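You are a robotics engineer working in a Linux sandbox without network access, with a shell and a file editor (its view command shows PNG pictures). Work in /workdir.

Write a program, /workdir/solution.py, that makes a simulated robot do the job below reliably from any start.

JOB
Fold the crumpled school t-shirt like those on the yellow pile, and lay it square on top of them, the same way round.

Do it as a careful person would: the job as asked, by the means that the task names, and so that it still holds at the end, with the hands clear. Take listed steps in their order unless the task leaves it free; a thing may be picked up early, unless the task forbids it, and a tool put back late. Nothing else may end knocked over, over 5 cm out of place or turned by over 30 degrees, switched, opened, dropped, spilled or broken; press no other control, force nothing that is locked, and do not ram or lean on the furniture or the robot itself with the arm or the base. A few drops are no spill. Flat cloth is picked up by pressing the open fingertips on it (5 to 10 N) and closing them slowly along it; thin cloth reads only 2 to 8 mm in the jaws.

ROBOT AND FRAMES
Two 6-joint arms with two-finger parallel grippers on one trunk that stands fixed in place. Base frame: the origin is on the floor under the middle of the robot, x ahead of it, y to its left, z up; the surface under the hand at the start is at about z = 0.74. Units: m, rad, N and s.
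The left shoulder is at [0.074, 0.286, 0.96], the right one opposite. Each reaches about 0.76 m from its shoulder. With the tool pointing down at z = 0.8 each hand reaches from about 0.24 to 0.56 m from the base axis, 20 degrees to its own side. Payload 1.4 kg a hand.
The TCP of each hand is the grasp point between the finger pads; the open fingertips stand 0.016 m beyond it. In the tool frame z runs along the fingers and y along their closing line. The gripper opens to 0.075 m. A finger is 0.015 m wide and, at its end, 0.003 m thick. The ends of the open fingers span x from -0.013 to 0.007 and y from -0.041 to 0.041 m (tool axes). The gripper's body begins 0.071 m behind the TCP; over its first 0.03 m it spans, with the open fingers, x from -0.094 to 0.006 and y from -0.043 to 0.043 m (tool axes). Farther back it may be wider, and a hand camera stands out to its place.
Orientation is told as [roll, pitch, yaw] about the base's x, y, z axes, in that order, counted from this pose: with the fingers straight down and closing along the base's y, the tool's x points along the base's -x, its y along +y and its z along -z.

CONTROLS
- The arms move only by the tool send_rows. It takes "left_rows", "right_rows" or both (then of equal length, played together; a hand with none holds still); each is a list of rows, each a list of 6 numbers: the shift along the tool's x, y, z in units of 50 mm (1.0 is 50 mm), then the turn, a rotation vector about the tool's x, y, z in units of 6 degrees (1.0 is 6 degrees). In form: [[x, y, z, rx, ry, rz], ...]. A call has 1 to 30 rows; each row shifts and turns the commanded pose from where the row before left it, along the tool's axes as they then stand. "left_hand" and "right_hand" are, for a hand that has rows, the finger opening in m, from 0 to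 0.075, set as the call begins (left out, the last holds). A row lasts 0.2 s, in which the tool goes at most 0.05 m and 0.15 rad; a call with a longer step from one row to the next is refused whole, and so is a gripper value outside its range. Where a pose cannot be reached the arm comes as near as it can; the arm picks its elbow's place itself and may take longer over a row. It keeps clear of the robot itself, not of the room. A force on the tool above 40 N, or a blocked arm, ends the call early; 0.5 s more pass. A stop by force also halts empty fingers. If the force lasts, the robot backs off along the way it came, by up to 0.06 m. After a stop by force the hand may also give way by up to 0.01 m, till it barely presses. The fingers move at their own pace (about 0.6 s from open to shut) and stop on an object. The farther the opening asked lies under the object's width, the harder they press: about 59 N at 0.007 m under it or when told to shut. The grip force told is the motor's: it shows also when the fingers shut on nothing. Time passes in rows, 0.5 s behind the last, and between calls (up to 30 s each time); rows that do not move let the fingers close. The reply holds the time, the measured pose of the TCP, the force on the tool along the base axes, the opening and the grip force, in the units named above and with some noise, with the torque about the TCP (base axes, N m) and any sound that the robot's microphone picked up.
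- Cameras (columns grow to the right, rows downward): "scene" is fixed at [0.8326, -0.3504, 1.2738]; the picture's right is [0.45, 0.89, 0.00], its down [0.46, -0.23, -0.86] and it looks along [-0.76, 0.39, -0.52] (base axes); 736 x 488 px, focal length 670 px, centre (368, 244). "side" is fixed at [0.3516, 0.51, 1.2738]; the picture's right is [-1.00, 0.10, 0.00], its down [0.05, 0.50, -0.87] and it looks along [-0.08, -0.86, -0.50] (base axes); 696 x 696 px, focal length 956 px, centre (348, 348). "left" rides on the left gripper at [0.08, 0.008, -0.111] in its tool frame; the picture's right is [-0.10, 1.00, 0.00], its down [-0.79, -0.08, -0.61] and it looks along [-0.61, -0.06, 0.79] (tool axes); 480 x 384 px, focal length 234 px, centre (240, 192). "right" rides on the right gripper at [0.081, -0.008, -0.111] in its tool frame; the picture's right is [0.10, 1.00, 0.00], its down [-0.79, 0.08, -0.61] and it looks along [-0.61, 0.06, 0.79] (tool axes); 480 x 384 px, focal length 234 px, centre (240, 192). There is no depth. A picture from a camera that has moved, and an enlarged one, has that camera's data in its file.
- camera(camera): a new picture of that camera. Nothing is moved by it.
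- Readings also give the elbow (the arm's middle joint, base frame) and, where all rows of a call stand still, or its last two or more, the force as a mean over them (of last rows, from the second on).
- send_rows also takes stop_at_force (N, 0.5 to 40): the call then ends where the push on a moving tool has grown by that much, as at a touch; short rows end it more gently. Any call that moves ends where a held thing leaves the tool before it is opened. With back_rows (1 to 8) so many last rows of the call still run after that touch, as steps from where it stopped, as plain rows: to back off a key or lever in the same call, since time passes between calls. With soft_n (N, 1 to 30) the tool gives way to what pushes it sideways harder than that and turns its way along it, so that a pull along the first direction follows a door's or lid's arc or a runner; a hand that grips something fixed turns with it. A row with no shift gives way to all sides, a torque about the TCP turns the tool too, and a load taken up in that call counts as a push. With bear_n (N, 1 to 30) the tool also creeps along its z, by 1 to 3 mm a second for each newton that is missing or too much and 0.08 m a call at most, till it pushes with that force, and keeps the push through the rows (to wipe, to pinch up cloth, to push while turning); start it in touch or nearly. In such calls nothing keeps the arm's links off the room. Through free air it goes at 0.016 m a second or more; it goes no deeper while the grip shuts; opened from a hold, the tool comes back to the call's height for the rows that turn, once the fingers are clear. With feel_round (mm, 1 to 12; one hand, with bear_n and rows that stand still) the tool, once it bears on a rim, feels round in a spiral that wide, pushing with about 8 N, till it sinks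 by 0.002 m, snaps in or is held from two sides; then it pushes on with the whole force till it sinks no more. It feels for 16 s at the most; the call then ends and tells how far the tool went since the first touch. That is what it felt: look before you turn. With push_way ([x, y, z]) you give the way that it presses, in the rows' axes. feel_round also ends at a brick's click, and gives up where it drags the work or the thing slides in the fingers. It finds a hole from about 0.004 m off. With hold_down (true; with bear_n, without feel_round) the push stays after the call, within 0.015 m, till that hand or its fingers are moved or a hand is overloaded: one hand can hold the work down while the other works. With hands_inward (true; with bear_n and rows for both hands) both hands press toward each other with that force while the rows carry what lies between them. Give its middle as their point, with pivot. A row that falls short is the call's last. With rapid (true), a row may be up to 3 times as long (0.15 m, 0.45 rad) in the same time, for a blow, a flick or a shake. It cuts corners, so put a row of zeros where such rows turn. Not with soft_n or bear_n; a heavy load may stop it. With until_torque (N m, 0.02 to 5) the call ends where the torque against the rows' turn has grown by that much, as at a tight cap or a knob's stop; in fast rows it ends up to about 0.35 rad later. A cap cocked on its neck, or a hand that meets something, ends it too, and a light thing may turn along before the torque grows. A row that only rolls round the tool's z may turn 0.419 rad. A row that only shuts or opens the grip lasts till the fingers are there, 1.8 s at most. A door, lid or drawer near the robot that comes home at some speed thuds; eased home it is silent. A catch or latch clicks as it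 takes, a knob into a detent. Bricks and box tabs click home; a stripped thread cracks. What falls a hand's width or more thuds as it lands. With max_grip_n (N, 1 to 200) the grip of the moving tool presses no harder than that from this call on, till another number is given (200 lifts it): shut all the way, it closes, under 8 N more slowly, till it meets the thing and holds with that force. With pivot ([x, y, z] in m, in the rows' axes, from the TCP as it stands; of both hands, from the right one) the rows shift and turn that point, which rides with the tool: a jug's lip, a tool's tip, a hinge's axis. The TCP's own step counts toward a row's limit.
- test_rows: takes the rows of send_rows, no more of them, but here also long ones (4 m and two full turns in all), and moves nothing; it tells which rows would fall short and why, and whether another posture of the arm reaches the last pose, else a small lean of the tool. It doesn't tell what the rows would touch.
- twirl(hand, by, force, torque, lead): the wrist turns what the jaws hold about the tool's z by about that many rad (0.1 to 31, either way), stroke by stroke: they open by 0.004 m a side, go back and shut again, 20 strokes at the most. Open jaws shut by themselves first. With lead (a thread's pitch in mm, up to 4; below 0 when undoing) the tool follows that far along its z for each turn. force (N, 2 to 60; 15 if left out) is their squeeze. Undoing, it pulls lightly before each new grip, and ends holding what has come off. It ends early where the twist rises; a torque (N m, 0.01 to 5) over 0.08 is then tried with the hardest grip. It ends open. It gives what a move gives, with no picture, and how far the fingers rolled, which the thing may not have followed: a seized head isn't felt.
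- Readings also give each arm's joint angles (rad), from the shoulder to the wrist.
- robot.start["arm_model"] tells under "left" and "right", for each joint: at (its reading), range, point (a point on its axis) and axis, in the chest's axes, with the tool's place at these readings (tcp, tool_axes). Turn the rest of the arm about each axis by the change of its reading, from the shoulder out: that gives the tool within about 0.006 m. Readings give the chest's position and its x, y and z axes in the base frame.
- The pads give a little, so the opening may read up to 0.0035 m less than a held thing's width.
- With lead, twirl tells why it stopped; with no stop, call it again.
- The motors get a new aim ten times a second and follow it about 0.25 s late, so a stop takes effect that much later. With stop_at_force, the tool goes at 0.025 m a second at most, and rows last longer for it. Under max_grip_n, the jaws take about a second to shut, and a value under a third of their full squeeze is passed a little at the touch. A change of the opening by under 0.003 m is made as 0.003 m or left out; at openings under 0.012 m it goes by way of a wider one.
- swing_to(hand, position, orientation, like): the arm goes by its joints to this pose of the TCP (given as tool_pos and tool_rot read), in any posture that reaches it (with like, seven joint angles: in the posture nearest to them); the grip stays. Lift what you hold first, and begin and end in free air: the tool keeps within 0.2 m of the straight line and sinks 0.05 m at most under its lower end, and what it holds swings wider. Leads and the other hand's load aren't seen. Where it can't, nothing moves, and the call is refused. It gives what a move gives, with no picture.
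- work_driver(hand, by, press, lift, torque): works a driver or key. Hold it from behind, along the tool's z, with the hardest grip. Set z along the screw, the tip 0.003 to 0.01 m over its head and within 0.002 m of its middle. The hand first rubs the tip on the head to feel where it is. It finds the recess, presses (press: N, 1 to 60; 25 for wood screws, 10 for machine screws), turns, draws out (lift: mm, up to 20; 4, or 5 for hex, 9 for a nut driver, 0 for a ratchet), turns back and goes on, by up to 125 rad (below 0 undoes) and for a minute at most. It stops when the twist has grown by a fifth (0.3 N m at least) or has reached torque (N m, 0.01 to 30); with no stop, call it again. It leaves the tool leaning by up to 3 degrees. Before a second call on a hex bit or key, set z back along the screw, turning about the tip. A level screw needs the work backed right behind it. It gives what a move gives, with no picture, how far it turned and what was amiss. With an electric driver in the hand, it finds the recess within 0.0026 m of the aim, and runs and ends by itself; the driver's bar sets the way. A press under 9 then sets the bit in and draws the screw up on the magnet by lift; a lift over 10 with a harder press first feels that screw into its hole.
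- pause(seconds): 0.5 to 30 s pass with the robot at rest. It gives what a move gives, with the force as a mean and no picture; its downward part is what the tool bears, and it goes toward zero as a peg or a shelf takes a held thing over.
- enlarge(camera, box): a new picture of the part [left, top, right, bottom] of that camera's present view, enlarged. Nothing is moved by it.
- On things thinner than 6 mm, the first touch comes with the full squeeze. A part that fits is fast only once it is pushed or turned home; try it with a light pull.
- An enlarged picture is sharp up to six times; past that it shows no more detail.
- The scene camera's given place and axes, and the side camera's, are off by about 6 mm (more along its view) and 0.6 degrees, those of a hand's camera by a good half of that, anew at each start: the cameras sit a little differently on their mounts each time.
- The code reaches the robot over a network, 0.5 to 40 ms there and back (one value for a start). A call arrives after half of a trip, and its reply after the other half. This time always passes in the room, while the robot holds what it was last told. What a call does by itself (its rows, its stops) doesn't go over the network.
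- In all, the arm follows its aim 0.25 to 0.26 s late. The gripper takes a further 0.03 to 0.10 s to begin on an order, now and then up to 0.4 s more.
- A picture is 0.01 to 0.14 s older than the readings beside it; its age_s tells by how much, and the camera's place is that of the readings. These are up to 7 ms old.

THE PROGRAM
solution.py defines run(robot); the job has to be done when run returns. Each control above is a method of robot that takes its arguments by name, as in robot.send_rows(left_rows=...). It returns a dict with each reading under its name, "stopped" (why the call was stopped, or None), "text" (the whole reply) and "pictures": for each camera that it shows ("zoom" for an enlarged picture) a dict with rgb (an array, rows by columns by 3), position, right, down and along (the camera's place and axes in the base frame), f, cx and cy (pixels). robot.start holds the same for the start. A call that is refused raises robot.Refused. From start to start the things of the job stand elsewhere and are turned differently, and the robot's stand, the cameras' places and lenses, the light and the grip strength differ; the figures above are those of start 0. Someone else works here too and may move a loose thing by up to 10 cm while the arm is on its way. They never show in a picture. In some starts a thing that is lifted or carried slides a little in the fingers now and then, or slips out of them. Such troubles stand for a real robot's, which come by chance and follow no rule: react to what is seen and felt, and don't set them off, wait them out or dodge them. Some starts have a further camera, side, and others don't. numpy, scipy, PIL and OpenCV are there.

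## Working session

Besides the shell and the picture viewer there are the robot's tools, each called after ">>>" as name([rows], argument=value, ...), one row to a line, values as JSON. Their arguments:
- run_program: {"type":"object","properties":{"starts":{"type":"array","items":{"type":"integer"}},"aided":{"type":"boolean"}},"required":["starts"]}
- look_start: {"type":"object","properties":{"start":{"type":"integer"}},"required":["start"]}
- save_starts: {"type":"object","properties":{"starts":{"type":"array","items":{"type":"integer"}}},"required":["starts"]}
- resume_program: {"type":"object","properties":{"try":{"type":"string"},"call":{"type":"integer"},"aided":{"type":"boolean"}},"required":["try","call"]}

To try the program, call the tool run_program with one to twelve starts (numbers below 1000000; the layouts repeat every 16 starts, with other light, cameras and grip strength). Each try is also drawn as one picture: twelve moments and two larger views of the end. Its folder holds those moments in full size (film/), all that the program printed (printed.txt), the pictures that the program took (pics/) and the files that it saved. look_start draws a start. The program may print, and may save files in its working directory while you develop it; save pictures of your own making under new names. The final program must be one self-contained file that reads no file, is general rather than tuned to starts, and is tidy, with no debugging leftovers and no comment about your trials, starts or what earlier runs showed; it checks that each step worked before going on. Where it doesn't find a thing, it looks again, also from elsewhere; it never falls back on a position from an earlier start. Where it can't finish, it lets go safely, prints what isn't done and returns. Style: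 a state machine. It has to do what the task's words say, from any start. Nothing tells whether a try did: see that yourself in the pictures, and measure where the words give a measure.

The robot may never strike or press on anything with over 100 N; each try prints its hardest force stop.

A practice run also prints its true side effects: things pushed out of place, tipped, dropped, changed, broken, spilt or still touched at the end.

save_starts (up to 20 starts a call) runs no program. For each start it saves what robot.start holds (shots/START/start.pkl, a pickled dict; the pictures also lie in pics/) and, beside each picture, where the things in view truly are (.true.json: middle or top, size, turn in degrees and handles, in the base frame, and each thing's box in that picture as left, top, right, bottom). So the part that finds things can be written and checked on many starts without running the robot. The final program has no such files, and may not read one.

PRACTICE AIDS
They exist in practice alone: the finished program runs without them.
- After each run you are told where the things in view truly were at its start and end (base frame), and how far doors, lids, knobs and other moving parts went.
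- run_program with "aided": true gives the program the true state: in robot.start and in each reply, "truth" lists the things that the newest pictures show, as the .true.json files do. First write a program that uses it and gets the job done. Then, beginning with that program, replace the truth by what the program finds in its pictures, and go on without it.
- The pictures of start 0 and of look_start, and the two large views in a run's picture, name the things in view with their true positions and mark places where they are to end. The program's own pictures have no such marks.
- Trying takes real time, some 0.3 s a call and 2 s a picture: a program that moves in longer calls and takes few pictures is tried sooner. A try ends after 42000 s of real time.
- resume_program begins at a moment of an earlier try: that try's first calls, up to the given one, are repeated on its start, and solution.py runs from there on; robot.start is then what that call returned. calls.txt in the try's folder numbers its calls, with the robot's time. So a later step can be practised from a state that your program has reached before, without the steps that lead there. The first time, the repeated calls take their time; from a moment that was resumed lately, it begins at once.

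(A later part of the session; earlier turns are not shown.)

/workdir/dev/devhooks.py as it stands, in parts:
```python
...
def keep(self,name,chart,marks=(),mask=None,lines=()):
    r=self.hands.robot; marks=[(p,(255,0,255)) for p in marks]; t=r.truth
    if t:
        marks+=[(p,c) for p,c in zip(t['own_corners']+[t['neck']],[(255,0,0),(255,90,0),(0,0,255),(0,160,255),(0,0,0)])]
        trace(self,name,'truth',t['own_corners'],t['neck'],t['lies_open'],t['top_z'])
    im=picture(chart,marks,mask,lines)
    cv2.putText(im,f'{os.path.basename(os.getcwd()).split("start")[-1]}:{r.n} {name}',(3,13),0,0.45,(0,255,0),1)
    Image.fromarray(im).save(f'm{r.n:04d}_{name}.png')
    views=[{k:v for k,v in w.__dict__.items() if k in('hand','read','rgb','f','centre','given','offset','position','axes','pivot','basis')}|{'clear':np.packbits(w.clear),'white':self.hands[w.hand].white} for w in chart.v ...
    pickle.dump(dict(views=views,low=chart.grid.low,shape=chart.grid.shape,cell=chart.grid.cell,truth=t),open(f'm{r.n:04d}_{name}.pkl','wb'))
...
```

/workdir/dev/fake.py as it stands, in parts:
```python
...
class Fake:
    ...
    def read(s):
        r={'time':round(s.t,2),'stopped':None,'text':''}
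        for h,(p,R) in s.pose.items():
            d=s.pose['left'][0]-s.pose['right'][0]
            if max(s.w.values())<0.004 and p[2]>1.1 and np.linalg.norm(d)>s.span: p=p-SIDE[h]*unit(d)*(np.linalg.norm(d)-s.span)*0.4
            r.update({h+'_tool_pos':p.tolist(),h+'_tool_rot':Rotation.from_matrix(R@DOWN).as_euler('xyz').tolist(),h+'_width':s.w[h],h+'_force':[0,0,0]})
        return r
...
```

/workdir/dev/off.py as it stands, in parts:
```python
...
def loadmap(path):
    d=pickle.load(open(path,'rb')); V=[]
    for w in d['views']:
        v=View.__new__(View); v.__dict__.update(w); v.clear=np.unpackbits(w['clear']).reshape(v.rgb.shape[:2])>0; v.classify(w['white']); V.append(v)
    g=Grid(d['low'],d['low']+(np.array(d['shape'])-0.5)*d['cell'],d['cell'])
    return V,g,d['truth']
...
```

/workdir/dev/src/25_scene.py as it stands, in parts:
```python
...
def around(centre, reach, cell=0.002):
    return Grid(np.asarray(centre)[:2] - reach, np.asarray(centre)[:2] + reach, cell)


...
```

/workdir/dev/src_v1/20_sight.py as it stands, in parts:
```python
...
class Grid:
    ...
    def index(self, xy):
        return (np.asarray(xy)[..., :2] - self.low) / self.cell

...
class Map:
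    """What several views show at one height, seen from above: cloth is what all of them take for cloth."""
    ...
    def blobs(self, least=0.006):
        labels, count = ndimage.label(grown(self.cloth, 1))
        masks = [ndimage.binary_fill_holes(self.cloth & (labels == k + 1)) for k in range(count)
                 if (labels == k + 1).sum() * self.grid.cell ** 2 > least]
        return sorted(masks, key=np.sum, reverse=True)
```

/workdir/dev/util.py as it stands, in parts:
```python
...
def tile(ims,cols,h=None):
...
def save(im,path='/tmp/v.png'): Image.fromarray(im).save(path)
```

View /tmp/v.png

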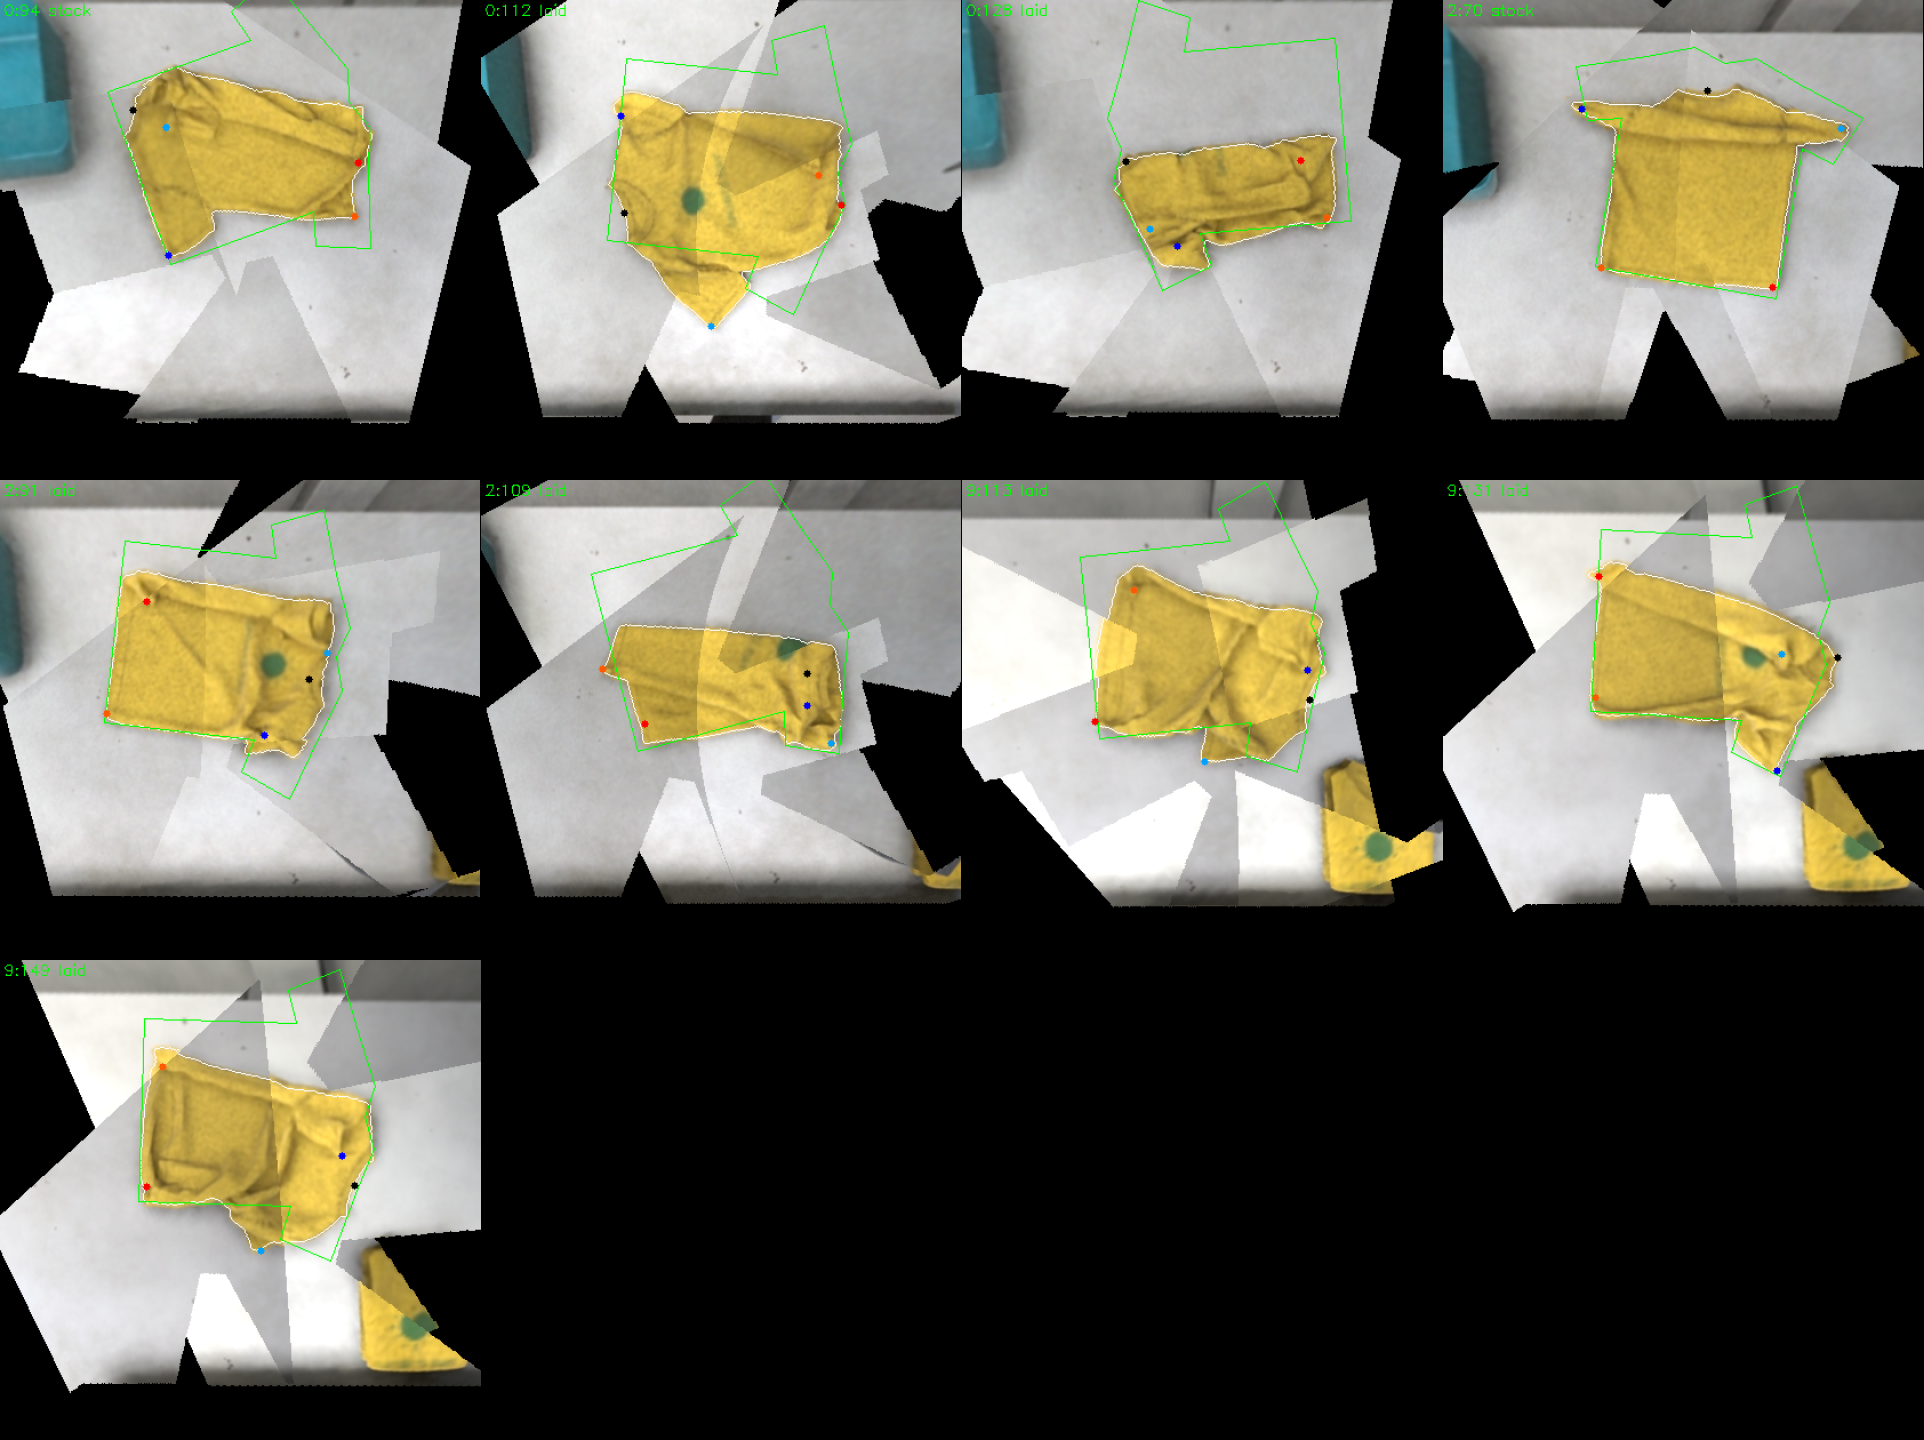

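```bash
cd /workdir; cat > dev/big.py <<'E'
"""big.py COLS H reach files... : sharp maps of kept states"""
exec(open('/workdir/dev/off.py').read())
def bigmap(f,reach=0.3,cell=0.001,z=0.746,best=False):
    V,g,t=loadmap(f); ch=Map(V,g); b=ch.blobs()
    c=np.array(t['own_corners'])[:,:2].mean(0) if t else g.xy[b[0]].mean(0)
    b=min(b,key=lambda m:np.linalg.norm(g.xy[m].mean(0)-c)); p=g.xy[b]; c=(p.min(0)+p.max(0))/2
    G=around(c,reach,cell); M=Map(V,G,z)
    im=np.ascontiguousarray(np.clip((M.colour*1.25)**1.6*255,0,255).astype('u1'))
    if t:
        for p,col in zip(t['own_corners']+[t['neck']],[(255,0,0),(255,90,0),(0,0,255),(0,160,255),(0,0,0)]): cv2.circle(im,tuple(int(v) for v in G.index(p)[::-1]),4,col,-1)
    im=np.ascontiguousarray(im[::-1,::-1]); cv2.putText(im,f.split('runs/')[-1][:-4]+(f" {t['lies_open']} {t['top_z']}" if t else ''),(3,16),0,0.55,(255,0,255),1); return im
if __name__=='__main__':
    save(tile([bigmap(f,float(sys.argv[3])) for f in sys.argv[4:]],int(sys.argv[1]),int(sys.argv[2])))
E
python3 dev/big.py 4 480 0.28 runs/009_start*/m*hems.pkl; grep -A14 'STATE hems' runs/009_start2/log.txt | cut -c1-220
```

```text
[166 276s 5770] STATE hems
[166 276s 5770] relay left [0.304 0.12 ] [0.311 0.11 ] 0.006
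[166 276s 5770] relay right [ 0.319 -0.167] [ 0.323 -0.139] 0.011
   167 279.6s dt3.8 real10 l n13 tip[0.311 0.112 0.81 ] lag[0. 2. 0.] F[1.5, 0.0, -0.3] w0.0396 | r n13 tip[ 0.324 -0.138  0.808] lag[ 1.  1. -1.] F[3.0, 2.4, -0.8] w0.0396 ['rapid', 'left_hand', 'right_hand'] [('hardest
   168 280.8s dt1.2 real15 l n3 tip[0.312 0.111 0.747] lag[0. 1. 0.] F[1.0, -0.7, 1.3] w0.0396 | r n3 tip[ 0.323 -0.14   0.746] lag[ 1. -2. -1.] F[-0.1, 1.5, 2.0] w0.0396 [] [('hardest press of base, trunk or arm so far'
   169 281.9s dt1.1 real27 l n3 tip[0.312 0.11  0.742] lag[ 0.  1. -5.] F[-1.2, 0.2, 0.9] w0.0396 ['bear_n', 'push_way'] [('hardest press of base, trunk or arm so far', '31 N')]
   170 284.2s dt2.3 real60 l n3 tip[0.314 0.112 0.741] lag[ 2.  2. -6.] F[-0.9, 0.8, 8.2] w0.0034 ['bear_n', 'push_way', 'left_hand'] [('hardest press of base, trunk or arm so far', '31 N')]
   171 285.4s dt1.2 real24 r n3 tip[ 0.324 -0.141  0.742] lag[ 1. -2. -5.] F[1.0, 2.4, 9.2] w0.0396 ['bear_n', 'push_way'] [('hardest press of base, trunk or arm so far', '31 N')]
   172 287.7s dt2.3 real64 r n3 tip[ 0.324 -0.141  0.742] lag[ 2. -2. -5.] F[-0.8, -0.1, 9.3] w0.0044 ['bear_n', 'push_way', 'right_hand'] [('hardest press of base, trunk or arm so far', '31 N')]
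   173 290.6s dt2.9 real71 l n11 tip[0.25  0.125 1.162] lag[0. 0. 0.] F[0.8, -0.9, 1.4] w0.0032 | r n11 tip[ 0.25  -0.127  1.162] lag[0. 0. 0.] F[-0.4, -1.2, -4.3] w0.0043 [] [('hardest press of base, trunk or arm so far
   174 292.1s dt1.5 real24 l n5 tip[0.25  0.122 1.163] lag[ 0. -2.  0.] F[0.1, 0.2, -2.8] w0.0032 | r n5 tip[ 0.253 -0.128  1.162] lag[ 2. -1. -0.] F[0.6, -0.2, -2.0] w0.0043 ['rapid'] [('hardest press of base, trunk or 
   175 295.4s dt3.3 real53 l n13 tip[0.615 0.121 0.759] lag[ 3. -1.  4.] F[-5.3, 0.3, 9.1] w0.0032 | r n13 tip[ 0.61  -0.129  0.754] lag[ 0. -2.  1.] F[-7.2, -1.0, 1.7] w0.0043 [] [('hardest press of base, trunk or arm s
   176 296.8s dt1.4 real23 l n1 tip[0.611 0.124 0.752] lag[-1.  1. -3.] F[-5.9, 2.4, 0.4] w0.0303 | r n1 tip[ 0.61  -0.128  0.754] lag[ 0. -1.  1.] F[-5.2, -2.0, 0.9] w0.0303 ['left_hand', 'right_hand'] [('hardest press 
   177 298.0s dt1.2 real18 l n3 tip[0.609 0.125 0.848] lag[0. 0. 0.] F[4.5, -1.4, -0.6] w0.0303 | r n3 tip[ 0.61  -0.127  0.849] lag[0. 0. 0.] F[0.9, 0.4, -2.1] w0.0303 [] [('hardest press of base, trunk or arm so far', 
   178 300.4s dt2.4 real8 l n8 tip[0.346 0.132 1.152] lag[ 0. -1.  1.] F[0.4, -1.0, -0.3] w0.0746 | r n8 tip[ 0.305 -0.168  1.162] lag[ 2. -0. -0.] F[1.4, -0.4, 2.4] w0.0746 ['rapid', 'left_hand', 'right_hand'] [('hardes
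```

View /tmp/v.png

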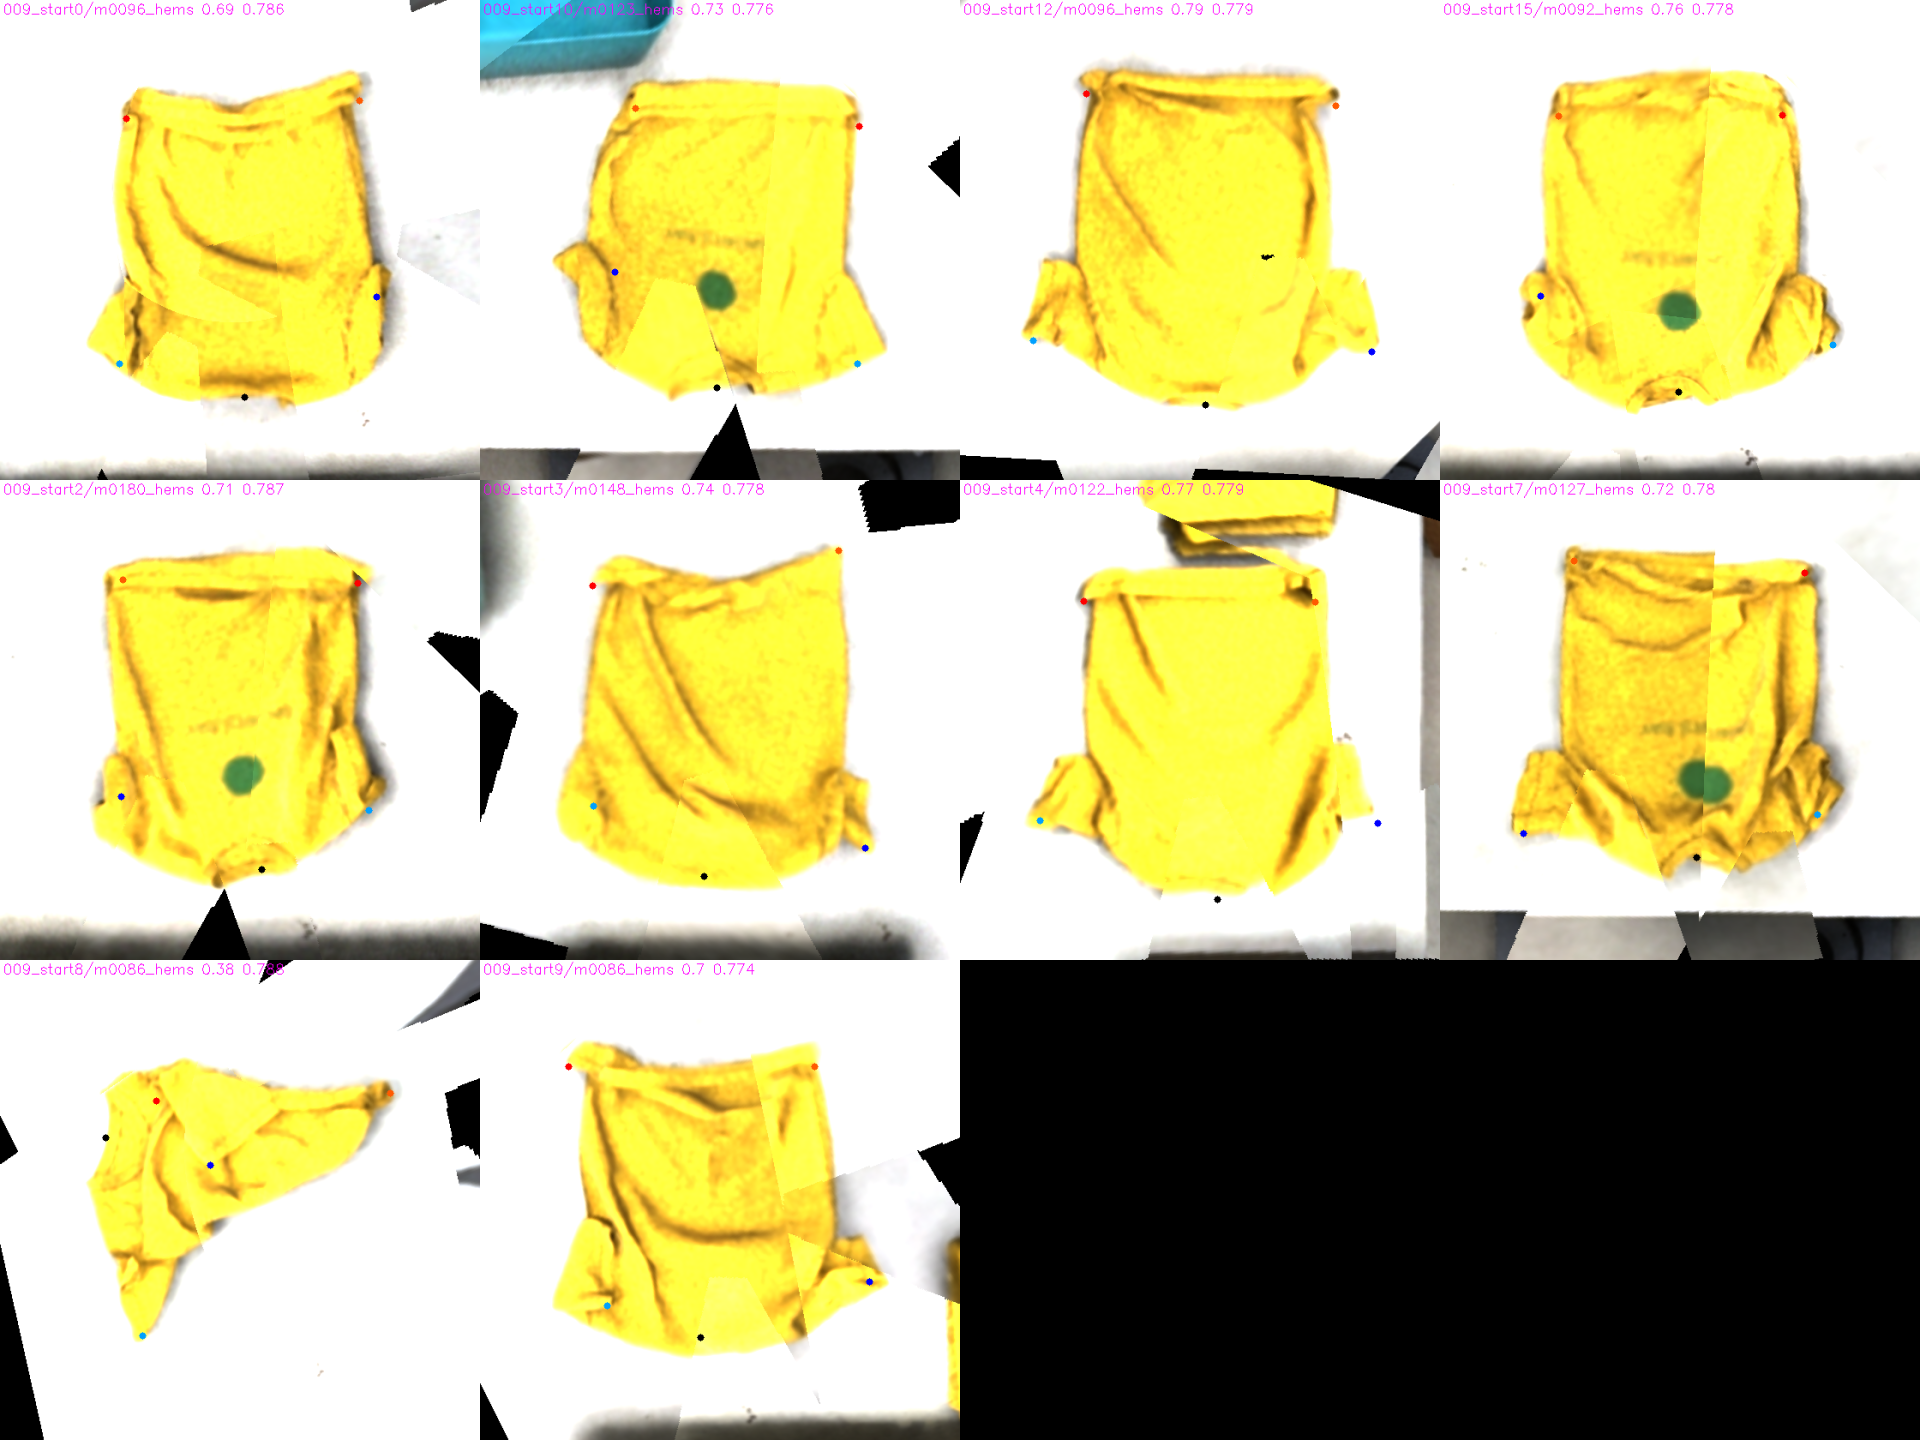

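```bash
cd /workdir; wc -l dev/src/*.py dev/*.py; ls runs
```

```text
  244 dev/src/10_arm.py
  227 dev/src/20_sight.py
  142 dev/src/25_scene.py
  267 dev/src/30_move.py
   69 dev/src/40_shirt.py
  401 dev/src/50_job.py
   13 dev/big.py
   72 dev/bot.py
   11 dev/build.py
  100 dev/devhooks.py
   21 dev/exp1.py
    1 dev/exp2.py
   71 dev/fake.py
   33 dev/kin.py
   11 dev/maps.py
   28 dev/off.py
   14 dev/show.py
   89 dev/tex.py
   41 dev/util.py
 1855 total
002_start1
003_start12
003_start13
003_start14
003_start4
004_start0
005_start0
006_start0
007_start0
008_start0
008_start1
008_start12
008_start13
008_start15
008_start2
008_start3
008_start4
008_start5
008_start7
008_start8
008_start9
009_start0
009_start1
009_start10
009_start12
009_start15
009_start2
009_start3
009_start4
009_start5
009_start7
009_start8
009_start9
010_start0
010_start2
010_start5
010_start9
```

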